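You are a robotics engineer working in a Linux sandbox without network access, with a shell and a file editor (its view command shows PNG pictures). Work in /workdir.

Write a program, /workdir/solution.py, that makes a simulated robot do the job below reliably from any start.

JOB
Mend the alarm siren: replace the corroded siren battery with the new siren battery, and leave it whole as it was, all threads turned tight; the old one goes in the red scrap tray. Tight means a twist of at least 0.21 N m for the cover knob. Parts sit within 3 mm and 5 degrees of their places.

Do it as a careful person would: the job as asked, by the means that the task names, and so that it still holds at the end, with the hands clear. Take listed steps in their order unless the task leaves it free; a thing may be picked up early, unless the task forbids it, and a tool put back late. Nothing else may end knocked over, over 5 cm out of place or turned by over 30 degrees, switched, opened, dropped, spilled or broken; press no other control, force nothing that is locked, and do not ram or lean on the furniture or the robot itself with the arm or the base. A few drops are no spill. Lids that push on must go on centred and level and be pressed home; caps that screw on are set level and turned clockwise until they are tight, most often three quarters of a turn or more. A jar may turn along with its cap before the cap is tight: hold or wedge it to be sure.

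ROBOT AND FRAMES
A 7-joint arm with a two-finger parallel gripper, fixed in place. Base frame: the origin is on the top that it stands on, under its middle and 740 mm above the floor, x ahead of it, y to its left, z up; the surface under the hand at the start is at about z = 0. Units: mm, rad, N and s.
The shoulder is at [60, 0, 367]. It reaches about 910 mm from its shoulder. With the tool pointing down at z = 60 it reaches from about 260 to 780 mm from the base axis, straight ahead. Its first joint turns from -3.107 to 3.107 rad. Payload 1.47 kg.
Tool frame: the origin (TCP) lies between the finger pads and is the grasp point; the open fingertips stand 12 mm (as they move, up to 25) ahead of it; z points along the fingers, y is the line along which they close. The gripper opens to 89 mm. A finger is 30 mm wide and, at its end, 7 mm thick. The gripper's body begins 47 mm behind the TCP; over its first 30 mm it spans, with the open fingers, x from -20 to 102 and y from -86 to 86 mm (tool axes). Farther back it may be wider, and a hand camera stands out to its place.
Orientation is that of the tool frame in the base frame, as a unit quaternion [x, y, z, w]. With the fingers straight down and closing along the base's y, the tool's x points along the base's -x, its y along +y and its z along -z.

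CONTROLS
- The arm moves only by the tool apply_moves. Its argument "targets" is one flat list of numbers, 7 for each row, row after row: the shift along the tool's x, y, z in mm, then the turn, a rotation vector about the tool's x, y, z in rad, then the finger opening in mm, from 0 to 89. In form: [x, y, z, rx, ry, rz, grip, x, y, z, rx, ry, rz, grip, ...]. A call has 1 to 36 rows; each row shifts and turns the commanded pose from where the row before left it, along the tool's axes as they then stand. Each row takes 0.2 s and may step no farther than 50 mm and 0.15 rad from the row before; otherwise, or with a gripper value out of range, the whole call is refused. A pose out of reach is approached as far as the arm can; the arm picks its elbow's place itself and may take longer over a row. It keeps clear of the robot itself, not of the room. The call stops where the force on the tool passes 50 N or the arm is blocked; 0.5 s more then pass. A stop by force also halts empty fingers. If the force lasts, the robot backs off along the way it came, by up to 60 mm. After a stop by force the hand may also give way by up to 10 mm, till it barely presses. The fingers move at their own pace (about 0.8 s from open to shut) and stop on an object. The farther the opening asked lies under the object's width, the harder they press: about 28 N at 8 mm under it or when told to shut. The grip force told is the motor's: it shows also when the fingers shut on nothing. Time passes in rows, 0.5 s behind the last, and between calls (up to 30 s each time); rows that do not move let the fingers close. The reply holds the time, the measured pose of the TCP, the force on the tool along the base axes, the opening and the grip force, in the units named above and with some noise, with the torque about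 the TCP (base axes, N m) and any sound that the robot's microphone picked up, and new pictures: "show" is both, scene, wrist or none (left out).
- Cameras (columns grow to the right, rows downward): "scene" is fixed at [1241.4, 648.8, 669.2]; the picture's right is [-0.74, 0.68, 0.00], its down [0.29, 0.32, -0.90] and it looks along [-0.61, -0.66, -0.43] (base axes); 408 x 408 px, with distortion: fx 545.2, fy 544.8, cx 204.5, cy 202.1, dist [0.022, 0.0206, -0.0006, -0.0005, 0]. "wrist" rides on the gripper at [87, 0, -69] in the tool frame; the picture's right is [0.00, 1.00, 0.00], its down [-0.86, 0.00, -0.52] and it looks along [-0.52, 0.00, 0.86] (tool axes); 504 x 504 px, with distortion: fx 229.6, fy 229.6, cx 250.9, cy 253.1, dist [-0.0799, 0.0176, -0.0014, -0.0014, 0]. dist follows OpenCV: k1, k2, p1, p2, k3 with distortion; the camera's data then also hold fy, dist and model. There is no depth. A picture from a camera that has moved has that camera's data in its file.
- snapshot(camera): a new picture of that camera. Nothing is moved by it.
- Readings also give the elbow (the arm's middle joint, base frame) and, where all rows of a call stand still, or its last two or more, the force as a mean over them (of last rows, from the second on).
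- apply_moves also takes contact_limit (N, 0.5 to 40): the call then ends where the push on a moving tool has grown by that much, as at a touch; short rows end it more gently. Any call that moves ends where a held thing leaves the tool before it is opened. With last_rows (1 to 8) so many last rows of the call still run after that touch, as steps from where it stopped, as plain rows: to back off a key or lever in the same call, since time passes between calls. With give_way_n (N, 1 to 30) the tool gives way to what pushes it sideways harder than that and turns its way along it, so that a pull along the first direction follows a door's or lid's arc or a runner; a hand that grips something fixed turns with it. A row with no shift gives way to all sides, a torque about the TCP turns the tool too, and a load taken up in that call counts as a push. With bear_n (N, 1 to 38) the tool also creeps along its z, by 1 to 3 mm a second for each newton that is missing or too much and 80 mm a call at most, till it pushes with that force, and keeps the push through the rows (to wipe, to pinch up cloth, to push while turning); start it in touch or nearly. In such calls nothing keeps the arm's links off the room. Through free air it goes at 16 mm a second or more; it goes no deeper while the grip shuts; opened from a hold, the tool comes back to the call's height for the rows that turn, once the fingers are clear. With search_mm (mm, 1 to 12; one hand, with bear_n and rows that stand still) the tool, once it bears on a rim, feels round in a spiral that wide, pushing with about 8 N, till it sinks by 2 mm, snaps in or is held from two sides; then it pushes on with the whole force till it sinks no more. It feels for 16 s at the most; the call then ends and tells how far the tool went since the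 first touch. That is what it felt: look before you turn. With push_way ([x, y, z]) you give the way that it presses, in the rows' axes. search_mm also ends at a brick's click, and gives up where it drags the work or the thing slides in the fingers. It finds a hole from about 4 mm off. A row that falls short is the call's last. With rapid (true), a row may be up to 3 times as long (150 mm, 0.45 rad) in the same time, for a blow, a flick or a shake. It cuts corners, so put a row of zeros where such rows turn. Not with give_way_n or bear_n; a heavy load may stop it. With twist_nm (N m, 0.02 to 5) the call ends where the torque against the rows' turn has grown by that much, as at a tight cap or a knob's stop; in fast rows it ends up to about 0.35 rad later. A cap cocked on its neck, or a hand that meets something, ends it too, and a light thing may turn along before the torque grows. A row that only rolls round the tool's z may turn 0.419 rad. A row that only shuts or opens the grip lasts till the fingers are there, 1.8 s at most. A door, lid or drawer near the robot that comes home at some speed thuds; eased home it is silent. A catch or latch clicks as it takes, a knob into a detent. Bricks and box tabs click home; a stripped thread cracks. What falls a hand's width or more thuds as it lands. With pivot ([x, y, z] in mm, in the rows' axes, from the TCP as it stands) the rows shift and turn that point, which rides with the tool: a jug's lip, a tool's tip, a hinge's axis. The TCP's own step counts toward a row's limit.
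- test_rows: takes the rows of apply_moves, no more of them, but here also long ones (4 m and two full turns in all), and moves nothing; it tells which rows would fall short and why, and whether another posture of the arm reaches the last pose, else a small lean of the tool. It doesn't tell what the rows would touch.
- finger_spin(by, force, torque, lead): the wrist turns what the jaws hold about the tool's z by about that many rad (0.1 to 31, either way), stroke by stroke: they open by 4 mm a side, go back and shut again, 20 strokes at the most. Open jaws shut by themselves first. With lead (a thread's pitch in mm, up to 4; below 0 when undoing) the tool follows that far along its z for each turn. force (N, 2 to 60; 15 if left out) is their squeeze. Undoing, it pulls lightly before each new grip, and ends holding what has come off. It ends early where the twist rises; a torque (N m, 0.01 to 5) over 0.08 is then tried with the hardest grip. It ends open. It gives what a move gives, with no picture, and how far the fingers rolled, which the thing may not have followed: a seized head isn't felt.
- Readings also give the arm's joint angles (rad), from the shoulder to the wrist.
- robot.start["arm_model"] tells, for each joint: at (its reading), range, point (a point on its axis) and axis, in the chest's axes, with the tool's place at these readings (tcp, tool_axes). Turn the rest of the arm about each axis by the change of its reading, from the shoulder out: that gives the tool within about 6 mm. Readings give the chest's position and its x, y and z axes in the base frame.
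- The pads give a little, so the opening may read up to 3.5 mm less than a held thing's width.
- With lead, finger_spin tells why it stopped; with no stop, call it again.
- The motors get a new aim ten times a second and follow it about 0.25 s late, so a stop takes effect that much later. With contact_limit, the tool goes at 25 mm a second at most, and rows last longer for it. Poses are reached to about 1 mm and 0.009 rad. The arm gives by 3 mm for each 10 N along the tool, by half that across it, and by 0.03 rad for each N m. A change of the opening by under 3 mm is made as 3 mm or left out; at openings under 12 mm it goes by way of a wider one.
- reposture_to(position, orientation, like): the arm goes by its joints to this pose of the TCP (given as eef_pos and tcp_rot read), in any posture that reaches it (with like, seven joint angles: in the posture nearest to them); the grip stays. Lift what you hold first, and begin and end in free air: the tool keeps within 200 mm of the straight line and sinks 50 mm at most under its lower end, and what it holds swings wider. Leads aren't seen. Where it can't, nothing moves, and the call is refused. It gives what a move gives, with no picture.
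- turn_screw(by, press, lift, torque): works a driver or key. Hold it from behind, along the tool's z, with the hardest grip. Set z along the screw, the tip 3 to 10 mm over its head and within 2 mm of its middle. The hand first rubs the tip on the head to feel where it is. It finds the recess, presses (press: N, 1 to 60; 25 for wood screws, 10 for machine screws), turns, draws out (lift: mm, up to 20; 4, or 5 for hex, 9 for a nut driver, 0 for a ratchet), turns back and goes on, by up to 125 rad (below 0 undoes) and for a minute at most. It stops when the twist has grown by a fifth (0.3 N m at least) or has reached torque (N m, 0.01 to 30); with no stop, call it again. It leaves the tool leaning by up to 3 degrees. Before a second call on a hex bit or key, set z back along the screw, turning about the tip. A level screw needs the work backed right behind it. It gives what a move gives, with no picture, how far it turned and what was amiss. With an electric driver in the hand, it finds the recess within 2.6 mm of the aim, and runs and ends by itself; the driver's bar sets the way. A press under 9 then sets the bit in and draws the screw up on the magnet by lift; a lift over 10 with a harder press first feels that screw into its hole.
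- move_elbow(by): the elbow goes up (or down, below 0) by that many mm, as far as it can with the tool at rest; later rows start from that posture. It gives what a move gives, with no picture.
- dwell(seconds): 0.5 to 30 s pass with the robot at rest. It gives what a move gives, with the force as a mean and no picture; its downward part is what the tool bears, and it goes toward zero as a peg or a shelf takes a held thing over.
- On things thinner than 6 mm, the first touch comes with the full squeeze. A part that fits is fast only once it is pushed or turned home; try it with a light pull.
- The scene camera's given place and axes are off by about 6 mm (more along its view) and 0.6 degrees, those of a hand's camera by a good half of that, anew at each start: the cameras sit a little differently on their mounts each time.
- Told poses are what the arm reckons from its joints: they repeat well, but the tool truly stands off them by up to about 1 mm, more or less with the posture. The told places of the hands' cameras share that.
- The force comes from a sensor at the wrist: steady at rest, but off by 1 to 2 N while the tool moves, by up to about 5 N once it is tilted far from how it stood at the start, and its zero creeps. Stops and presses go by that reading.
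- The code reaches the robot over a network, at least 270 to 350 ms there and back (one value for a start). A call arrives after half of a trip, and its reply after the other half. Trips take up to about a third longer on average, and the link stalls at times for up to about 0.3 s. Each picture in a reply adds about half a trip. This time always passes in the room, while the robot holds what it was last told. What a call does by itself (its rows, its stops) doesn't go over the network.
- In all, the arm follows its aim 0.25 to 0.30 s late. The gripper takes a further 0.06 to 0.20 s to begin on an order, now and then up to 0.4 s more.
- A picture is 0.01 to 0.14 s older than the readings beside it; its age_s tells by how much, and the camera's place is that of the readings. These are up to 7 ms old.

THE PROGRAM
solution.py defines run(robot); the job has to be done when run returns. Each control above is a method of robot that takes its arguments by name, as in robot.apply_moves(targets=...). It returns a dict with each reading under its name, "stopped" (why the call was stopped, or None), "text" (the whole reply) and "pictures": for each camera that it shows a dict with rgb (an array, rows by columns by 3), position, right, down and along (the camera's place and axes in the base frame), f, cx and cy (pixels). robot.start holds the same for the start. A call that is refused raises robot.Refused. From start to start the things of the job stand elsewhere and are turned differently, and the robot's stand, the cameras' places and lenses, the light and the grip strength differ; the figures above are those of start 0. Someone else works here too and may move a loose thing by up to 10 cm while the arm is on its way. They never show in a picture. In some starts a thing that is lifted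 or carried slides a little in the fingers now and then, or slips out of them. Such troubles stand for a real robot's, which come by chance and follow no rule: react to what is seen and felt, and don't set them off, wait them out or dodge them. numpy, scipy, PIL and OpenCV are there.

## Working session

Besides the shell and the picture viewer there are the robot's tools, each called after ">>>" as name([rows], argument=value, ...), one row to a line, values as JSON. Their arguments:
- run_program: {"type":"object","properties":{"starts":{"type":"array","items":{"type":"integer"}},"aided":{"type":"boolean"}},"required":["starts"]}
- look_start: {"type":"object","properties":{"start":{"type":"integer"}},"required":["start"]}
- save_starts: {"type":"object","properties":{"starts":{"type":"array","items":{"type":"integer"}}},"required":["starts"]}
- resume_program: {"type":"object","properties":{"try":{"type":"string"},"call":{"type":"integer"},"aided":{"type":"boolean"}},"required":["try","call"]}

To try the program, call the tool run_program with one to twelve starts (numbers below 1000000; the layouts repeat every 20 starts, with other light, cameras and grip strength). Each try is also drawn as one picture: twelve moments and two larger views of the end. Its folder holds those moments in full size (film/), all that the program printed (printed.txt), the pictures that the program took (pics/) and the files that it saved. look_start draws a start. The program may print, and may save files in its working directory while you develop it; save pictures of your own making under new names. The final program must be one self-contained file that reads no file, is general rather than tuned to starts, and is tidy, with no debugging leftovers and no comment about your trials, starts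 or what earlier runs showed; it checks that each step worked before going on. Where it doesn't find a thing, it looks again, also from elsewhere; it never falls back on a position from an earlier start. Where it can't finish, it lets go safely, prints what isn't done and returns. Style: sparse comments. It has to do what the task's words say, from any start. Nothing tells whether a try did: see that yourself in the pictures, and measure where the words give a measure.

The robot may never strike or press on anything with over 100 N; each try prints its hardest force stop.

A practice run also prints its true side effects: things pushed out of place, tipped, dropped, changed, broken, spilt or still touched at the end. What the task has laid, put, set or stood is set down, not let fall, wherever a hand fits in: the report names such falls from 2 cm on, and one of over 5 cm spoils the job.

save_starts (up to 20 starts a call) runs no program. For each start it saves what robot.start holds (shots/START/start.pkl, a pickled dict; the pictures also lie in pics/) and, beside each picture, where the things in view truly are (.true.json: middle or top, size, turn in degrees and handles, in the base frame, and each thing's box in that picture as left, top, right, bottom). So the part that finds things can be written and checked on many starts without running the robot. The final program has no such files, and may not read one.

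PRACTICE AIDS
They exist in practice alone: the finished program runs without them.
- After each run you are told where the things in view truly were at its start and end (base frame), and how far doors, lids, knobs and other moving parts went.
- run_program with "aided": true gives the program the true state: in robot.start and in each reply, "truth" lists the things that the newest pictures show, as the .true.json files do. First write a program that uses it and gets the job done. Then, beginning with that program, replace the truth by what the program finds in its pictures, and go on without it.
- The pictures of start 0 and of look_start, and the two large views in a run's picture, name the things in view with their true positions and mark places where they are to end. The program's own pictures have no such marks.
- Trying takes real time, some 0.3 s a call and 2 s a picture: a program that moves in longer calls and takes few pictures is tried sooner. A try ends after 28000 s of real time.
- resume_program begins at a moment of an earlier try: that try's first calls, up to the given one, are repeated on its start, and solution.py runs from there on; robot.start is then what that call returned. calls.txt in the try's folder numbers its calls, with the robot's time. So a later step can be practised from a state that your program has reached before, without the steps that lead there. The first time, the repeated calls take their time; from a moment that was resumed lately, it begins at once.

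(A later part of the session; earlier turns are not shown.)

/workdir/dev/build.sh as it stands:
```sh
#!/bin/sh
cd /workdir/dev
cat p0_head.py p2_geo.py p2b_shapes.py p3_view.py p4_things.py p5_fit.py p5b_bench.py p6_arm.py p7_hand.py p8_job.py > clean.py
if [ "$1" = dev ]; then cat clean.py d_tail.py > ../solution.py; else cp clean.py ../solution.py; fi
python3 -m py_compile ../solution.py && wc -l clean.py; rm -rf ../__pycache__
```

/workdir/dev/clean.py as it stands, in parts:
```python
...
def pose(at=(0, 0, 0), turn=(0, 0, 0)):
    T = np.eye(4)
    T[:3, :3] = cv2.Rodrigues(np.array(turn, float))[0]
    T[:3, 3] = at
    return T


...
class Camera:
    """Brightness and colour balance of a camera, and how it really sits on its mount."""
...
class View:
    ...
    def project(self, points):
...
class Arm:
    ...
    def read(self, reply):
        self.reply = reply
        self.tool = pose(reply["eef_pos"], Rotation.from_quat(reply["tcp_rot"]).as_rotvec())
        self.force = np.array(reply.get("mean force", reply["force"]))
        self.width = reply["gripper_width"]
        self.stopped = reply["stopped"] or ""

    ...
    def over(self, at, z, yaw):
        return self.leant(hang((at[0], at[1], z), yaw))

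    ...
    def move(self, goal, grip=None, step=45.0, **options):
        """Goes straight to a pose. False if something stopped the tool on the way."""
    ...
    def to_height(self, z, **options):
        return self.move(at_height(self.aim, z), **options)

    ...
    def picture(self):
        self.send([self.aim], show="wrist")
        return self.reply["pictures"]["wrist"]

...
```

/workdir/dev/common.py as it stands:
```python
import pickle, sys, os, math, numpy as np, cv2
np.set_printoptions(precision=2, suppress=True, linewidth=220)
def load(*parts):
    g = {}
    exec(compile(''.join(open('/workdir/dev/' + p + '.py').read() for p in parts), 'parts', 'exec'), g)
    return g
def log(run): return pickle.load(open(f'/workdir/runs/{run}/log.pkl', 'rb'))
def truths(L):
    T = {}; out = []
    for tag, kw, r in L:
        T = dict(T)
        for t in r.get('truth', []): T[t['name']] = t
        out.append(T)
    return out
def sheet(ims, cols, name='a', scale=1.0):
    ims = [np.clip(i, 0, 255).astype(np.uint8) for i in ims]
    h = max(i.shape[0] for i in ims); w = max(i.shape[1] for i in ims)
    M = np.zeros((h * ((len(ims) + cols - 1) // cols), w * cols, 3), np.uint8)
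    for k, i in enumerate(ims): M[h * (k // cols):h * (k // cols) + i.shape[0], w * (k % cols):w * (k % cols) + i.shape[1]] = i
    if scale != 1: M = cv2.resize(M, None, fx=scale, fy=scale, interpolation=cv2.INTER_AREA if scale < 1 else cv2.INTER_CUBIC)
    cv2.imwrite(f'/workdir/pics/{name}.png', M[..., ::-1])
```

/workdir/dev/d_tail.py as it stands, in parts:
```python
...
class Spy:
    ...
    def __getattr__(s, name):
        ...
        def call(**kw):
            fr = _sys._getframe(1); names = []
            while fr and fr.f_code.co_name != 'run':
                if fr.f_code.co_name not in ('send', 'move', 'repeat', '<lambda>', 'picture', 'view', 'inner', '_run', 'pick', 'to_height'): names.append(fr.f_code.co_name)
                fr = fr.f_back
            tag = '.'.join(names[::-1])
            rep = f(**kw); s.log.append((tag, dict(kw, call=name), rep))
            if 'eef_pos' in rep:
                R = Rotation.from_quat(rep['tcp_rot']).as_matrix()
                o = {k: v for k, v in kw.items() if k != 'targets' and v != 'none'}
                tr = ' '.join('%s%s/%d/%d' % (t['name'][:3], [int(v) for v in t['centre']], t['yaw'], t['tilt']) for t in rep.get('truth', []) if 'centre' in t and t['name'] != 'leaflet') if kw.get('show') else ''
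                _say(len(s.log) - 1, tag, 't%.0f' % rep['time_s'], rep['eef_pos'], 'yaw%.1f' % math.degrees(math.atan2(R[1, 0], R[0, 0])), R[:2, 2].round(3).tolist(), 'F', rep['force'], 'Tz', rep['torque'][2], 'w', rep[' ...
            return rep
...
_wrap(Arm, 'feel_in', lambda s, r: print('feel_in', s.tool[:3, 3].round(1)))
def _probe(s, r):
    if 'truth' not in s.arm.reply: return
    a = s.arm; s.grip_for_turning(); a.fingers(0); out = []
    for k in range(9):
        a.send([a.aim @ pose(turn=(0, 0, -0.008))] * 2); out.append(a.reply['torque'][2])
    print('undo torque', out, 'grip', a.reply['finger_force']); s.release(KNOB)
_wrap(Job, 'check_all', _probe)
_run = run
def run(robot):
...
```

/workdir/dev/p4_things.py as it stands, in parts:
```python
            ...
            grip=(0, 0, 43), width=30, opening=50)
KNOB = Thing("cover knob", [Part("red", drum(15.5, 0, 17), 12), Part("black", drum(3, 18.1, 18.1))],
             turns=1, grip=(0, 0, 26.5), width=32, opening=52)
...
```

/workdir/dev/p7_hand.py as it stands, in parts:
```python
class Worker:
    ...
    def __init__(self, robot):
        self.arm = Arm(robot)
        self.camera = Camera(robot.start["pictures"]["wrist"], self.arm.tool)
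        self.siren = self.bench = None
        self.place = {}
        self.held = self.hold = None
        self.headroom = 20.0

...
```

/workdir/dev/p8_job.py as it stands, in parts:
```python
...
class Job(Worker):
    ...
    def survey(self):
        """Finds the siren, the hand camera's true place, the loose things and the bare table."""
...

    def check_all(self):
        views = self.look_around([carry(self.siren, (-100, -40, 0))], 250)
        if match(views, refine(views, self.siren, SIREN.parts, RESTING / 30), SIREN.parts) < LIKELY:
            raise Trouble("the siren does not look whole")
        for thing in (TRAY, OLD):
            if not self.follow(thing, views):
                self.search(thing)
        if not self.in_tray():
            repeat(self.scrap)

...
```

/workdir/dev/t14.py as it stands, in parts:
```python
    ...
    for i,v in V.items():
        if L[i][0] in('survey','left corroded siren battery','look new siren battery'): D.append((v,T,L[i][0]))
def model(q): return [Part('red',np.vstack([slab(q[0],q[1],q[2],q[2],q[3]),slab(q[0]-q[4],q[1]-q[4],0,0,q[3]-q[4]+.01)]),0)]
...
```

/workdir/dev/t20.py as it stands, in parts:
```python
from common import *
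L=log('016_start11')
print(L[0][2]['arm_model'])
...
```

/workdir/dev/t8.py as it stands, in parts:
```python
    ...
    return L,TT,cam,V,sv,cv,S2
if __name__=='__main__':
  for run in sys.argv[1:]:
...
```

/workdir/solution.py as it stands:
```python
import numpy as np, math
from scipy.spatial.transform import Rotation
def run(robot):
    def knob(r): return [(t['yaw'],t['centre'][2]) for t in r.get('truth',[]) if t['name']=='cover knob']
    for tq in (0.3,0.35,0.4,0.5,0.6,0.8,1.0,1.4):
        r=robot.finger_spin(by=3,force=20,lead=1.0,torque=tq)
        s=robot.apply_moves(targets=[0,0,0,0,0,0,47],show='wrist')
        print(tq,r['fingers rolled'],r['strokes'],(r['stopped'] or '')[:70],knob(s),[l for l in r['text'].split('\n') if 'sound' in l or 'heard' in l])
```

```bash
cd /workdir/dev; cat > t22.py <<'E'
from common import *
globals().update(load('clean'))
def tool(r): return pose(r['eef_pos'], Rotation.from_quat(r['tcp_rot']).as_rotvec())
def crop(L,TT,i,name,size=70,zoom=4):
    r=L[i][2]; cam=Camera(L[0][2]['pictures']['wrist'],tool(L[0][2]))
    v=View(r['pictures']['wrist'],cam,tool(r),r['gripper_width'])
    c=v.project(np.array(TT[i][name]['centre'],float)); x,y=np.clip(np.round(c-size/2).astype(int),0,504-size)
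    im=cv2.resize(v.rgb[y:y+size,x:x+size],None,fx=zoom,fy=zoom,interpolation=cv2.INTER_CUBIC); im=np.clip(im,0,255).astype(np.uint8)
    cv2.putText(im,str(i),(3,14),0,0.5,(255,255,0),1); return im
if __name__=='__main__':
    ims=[]
    L=log('016_start7'); TT=truths(L); print(TT[40]['cover knob'])
    for i in (34,36,38,40): ims.append(crop(L,TT,i,'cover knob'))
    for i in (50,52,54,56): ims.append(crop(L,TT,i,'new siren battery'))
    L=log('016_start11'); TT=truths(L)
    for i in (127,129,131,133): ims.append(crop(L,TT,i,'corroded siren battery',140,2))
    L=log('016_start8'); TT=truths(L)
    idx=[i for i,(t,k,r) in enumerate(L) if t.startswith('check_all') and 'wrist' in r.get('pictures',{})][:8]; print(idx)
    for i in idx[4:]: ims.append(crop(L,TT,i,'corroded siren battery',140,2))
    sheet(ims,4)
E
python3 t22.py
```

```text
{'name': 'cover knob', 'centre': [285.0, -371.0, 15.0], 'size': [32.0, 32.0, 18.0], 'yaw': 138.0, 'tilt': 90, 'foot_top_z': [-6.0, 36.0]}
[168, 170, 172, 174, 176, 178, 180, 182]
```

View /workdir/pics/a.png

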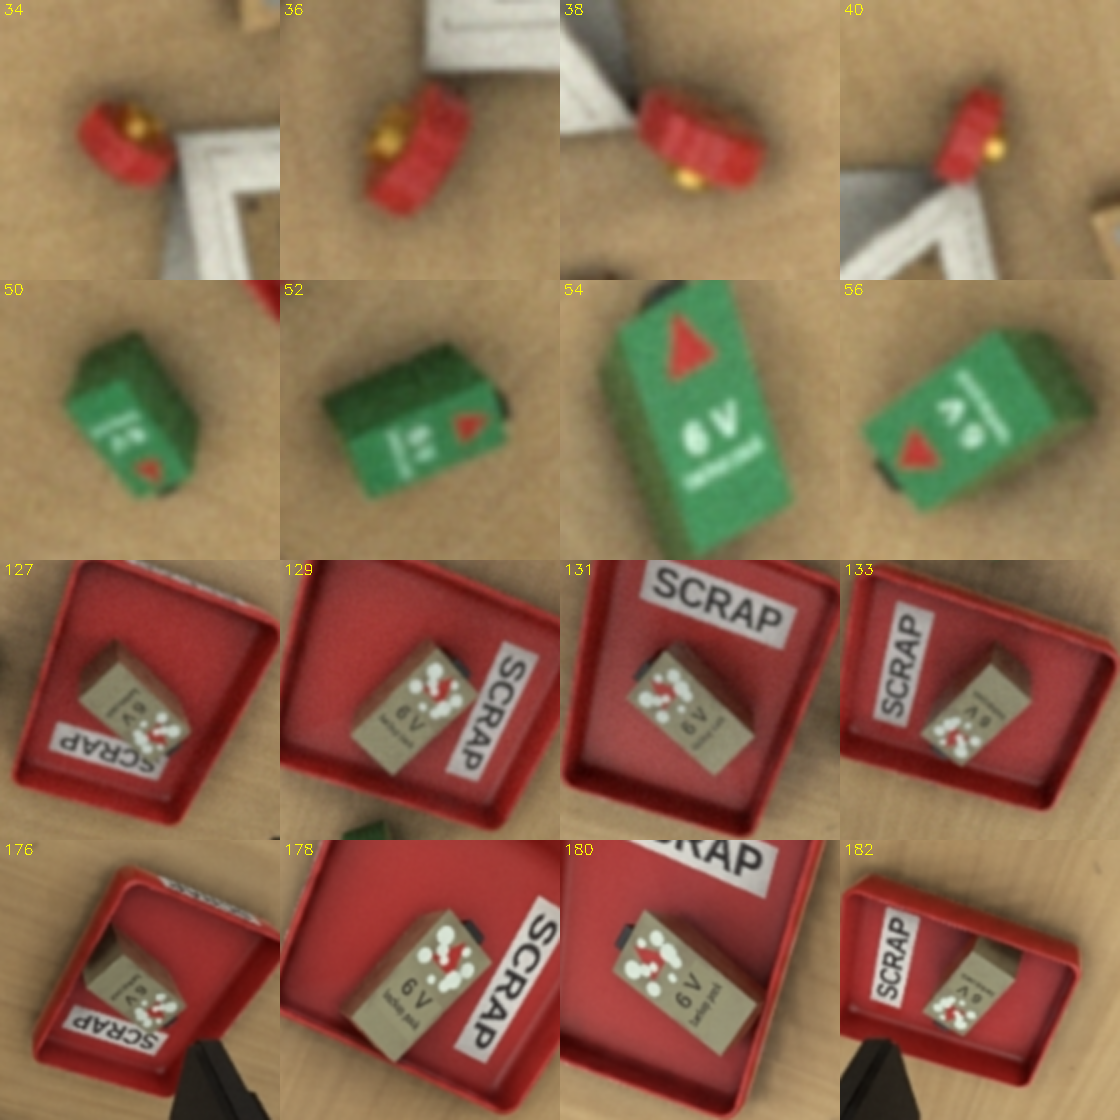

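```bash
cd /workdir/dev; cat > d_replay.py <<'E'

class Replay:
    """Feeds the program the replies of an earlier try, then hands over to the robot."""
    def __init__(s, robot, run, upto):
        s._r = robot; s.Refused = robot.Refused
        L = _pk.load(open(f'/workdir/runs/{run}/log.pkl', 'rb')); s.start = L[0][2]; s.todo = L[1:upto + 1]; s.last = s.start
    def __getattr__(s, name):
        def call(**kw):
            if not s.todo: return getattr(s._r, name)(**kw)
            if s.todo[0][1]['call'] == name: s.last = s.todo.pop(0)[2]
            return s.last
        return call
E
cat > mk.sh <<'E'
#!/bin/sh
# usage: mk.sh experiment.py   (dev build with replay support and an experiment's own tail)
cd /workdir/dev; ./build.sh dev >/dev/null; cat d_replay.py "$1" >> ../solution.py; python3 -m py_compile ../solution.py; rm -rf ../__pycache__
E
chmod +x mk.sh
python3 - <<'E'
s=open('d_tail.py').read()
a=s.index('def _probe'); b=s.index('_run = run')
open('d_tail.py','w').write(s[:a]+s[b:])
E
cat > e1.py <<'E'
def _run(robot):
    job = Job(robot); job.survey()
    robot._r.todo = []
    a = job.arm; a.read(robot.dwell(seconds=0.5)); a.aim = a.tool.copy()
    K = np.array([285., -371, 15])
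    a.move(a.over(K, 200, -0.9))
    print(a.reply['elbow'], a.reply['joint angles'], a.reply['time_s'], a.reply['eef_pos'])
    r = robot.move_elbow(by=400); print(r['text']); a.read(r)
    for yaw in (48, 138, 228, -42):
        y = math.radians(yaw)
        a.move(a.over(K, 150, y)); a.move(a.over(K + [-20 * math.cos(y), -20 * math.sin(y), 0] if yaw in (138, -42) else K, 62, y), contact_limit=5); a.picture(); a.to_height(150)
_run0 = run
def run(robot): _run0(Replay(robot, '016_start7', 18))
E
./mk.sh e1.py; tail -3 /workdir/runs/016_start7/calls.txt
```

```text
63 329.5 s apply_moves
64 330.7 s apply_moves
65 332.4 s apply_moves
```

>>> resume_program(try="016_start7", call=40, aided=true)

```text
start 7: the program ran to its end; ended at 333 s after 19 calls; force stops 0; side effects: none; picture: runs/018_start7/film.png
truly, at the start (base frame, mm): new siren battery middle [679.0, -276.0, 22.0], turned -118.0 degrees; siren cover middle [450.0, -260.0, 59.0], turned 180.0 degrees; cover knob middle [388.0, -260.0, 85.0], turned 180.0 degrees; scrap top [682.0, -107.0, 4.0], turned -22.0 degrees; leaflet middle [490.0, -513.0, 133.0], turned 169.0 degrees
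truly, at the end (base frame, mm): new siren battery middle [679.0, -276.0, 22.0], turned -118.0 degrees; siren cover middle [450.0, -260.0, 59.0], turned 180.0 degrees; cover knob middle [285.0, -371.0, 15.0], turned 138.0 degrees; scrap top [682.0, -107.0, 4.0], turned -22.0 degrees; leaflet middle [490.0, -517.0, 133.0], turned 170.0 degrees
[79.0, -77.1, 654.1] [-1.824, 0.115, 0.803, 2.344, -0.131, 0.724, -0.024] 283.9 [285.5, -370.9, 200.3]
time_s: 285.1
eef_pos: [285.5, -370.8, 200.2]
tcp_rot: [0.9, -0.436, -0.002, 0.0]
force: [0.5, -0.6, -0.4]
torque: [0.07, 0.08, -0.01]
gripper_width: 88.8
finger_force: 0.0
joint angles: [-1.822, 0.115, 0.801, 2.344, -0.131, 0.724, -0.024]
elbow: [79.0, -77.1, 654.1]
out of reach, approached as far as the arm can: row 1
chest position: [-0.1, 0.1, 366.9]
chest axes: [[1.0, 0.0, 0.0], [0.0, 1.0, 0.0], [0.0, 0.0, 1.0]]
```

```bash
cd /workdir/dev; cat > t23.py <<'E'
from t22 import *
L=log('018_start7'); TT=truths(L)
idx=[i for i,(t,k,r) in enumerate(L) if 'wrist' in r.get('pictures',{})][-4:]
sheet([crop(L,TT,i,'cover knob',100,4) for i in idx]+[L[i][2]['pictures']['wrist']['rgb'][50:450,50:450] for i in idx],4,scale=0.9)
E
python3 t23.py
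```

```text
(no output)
```

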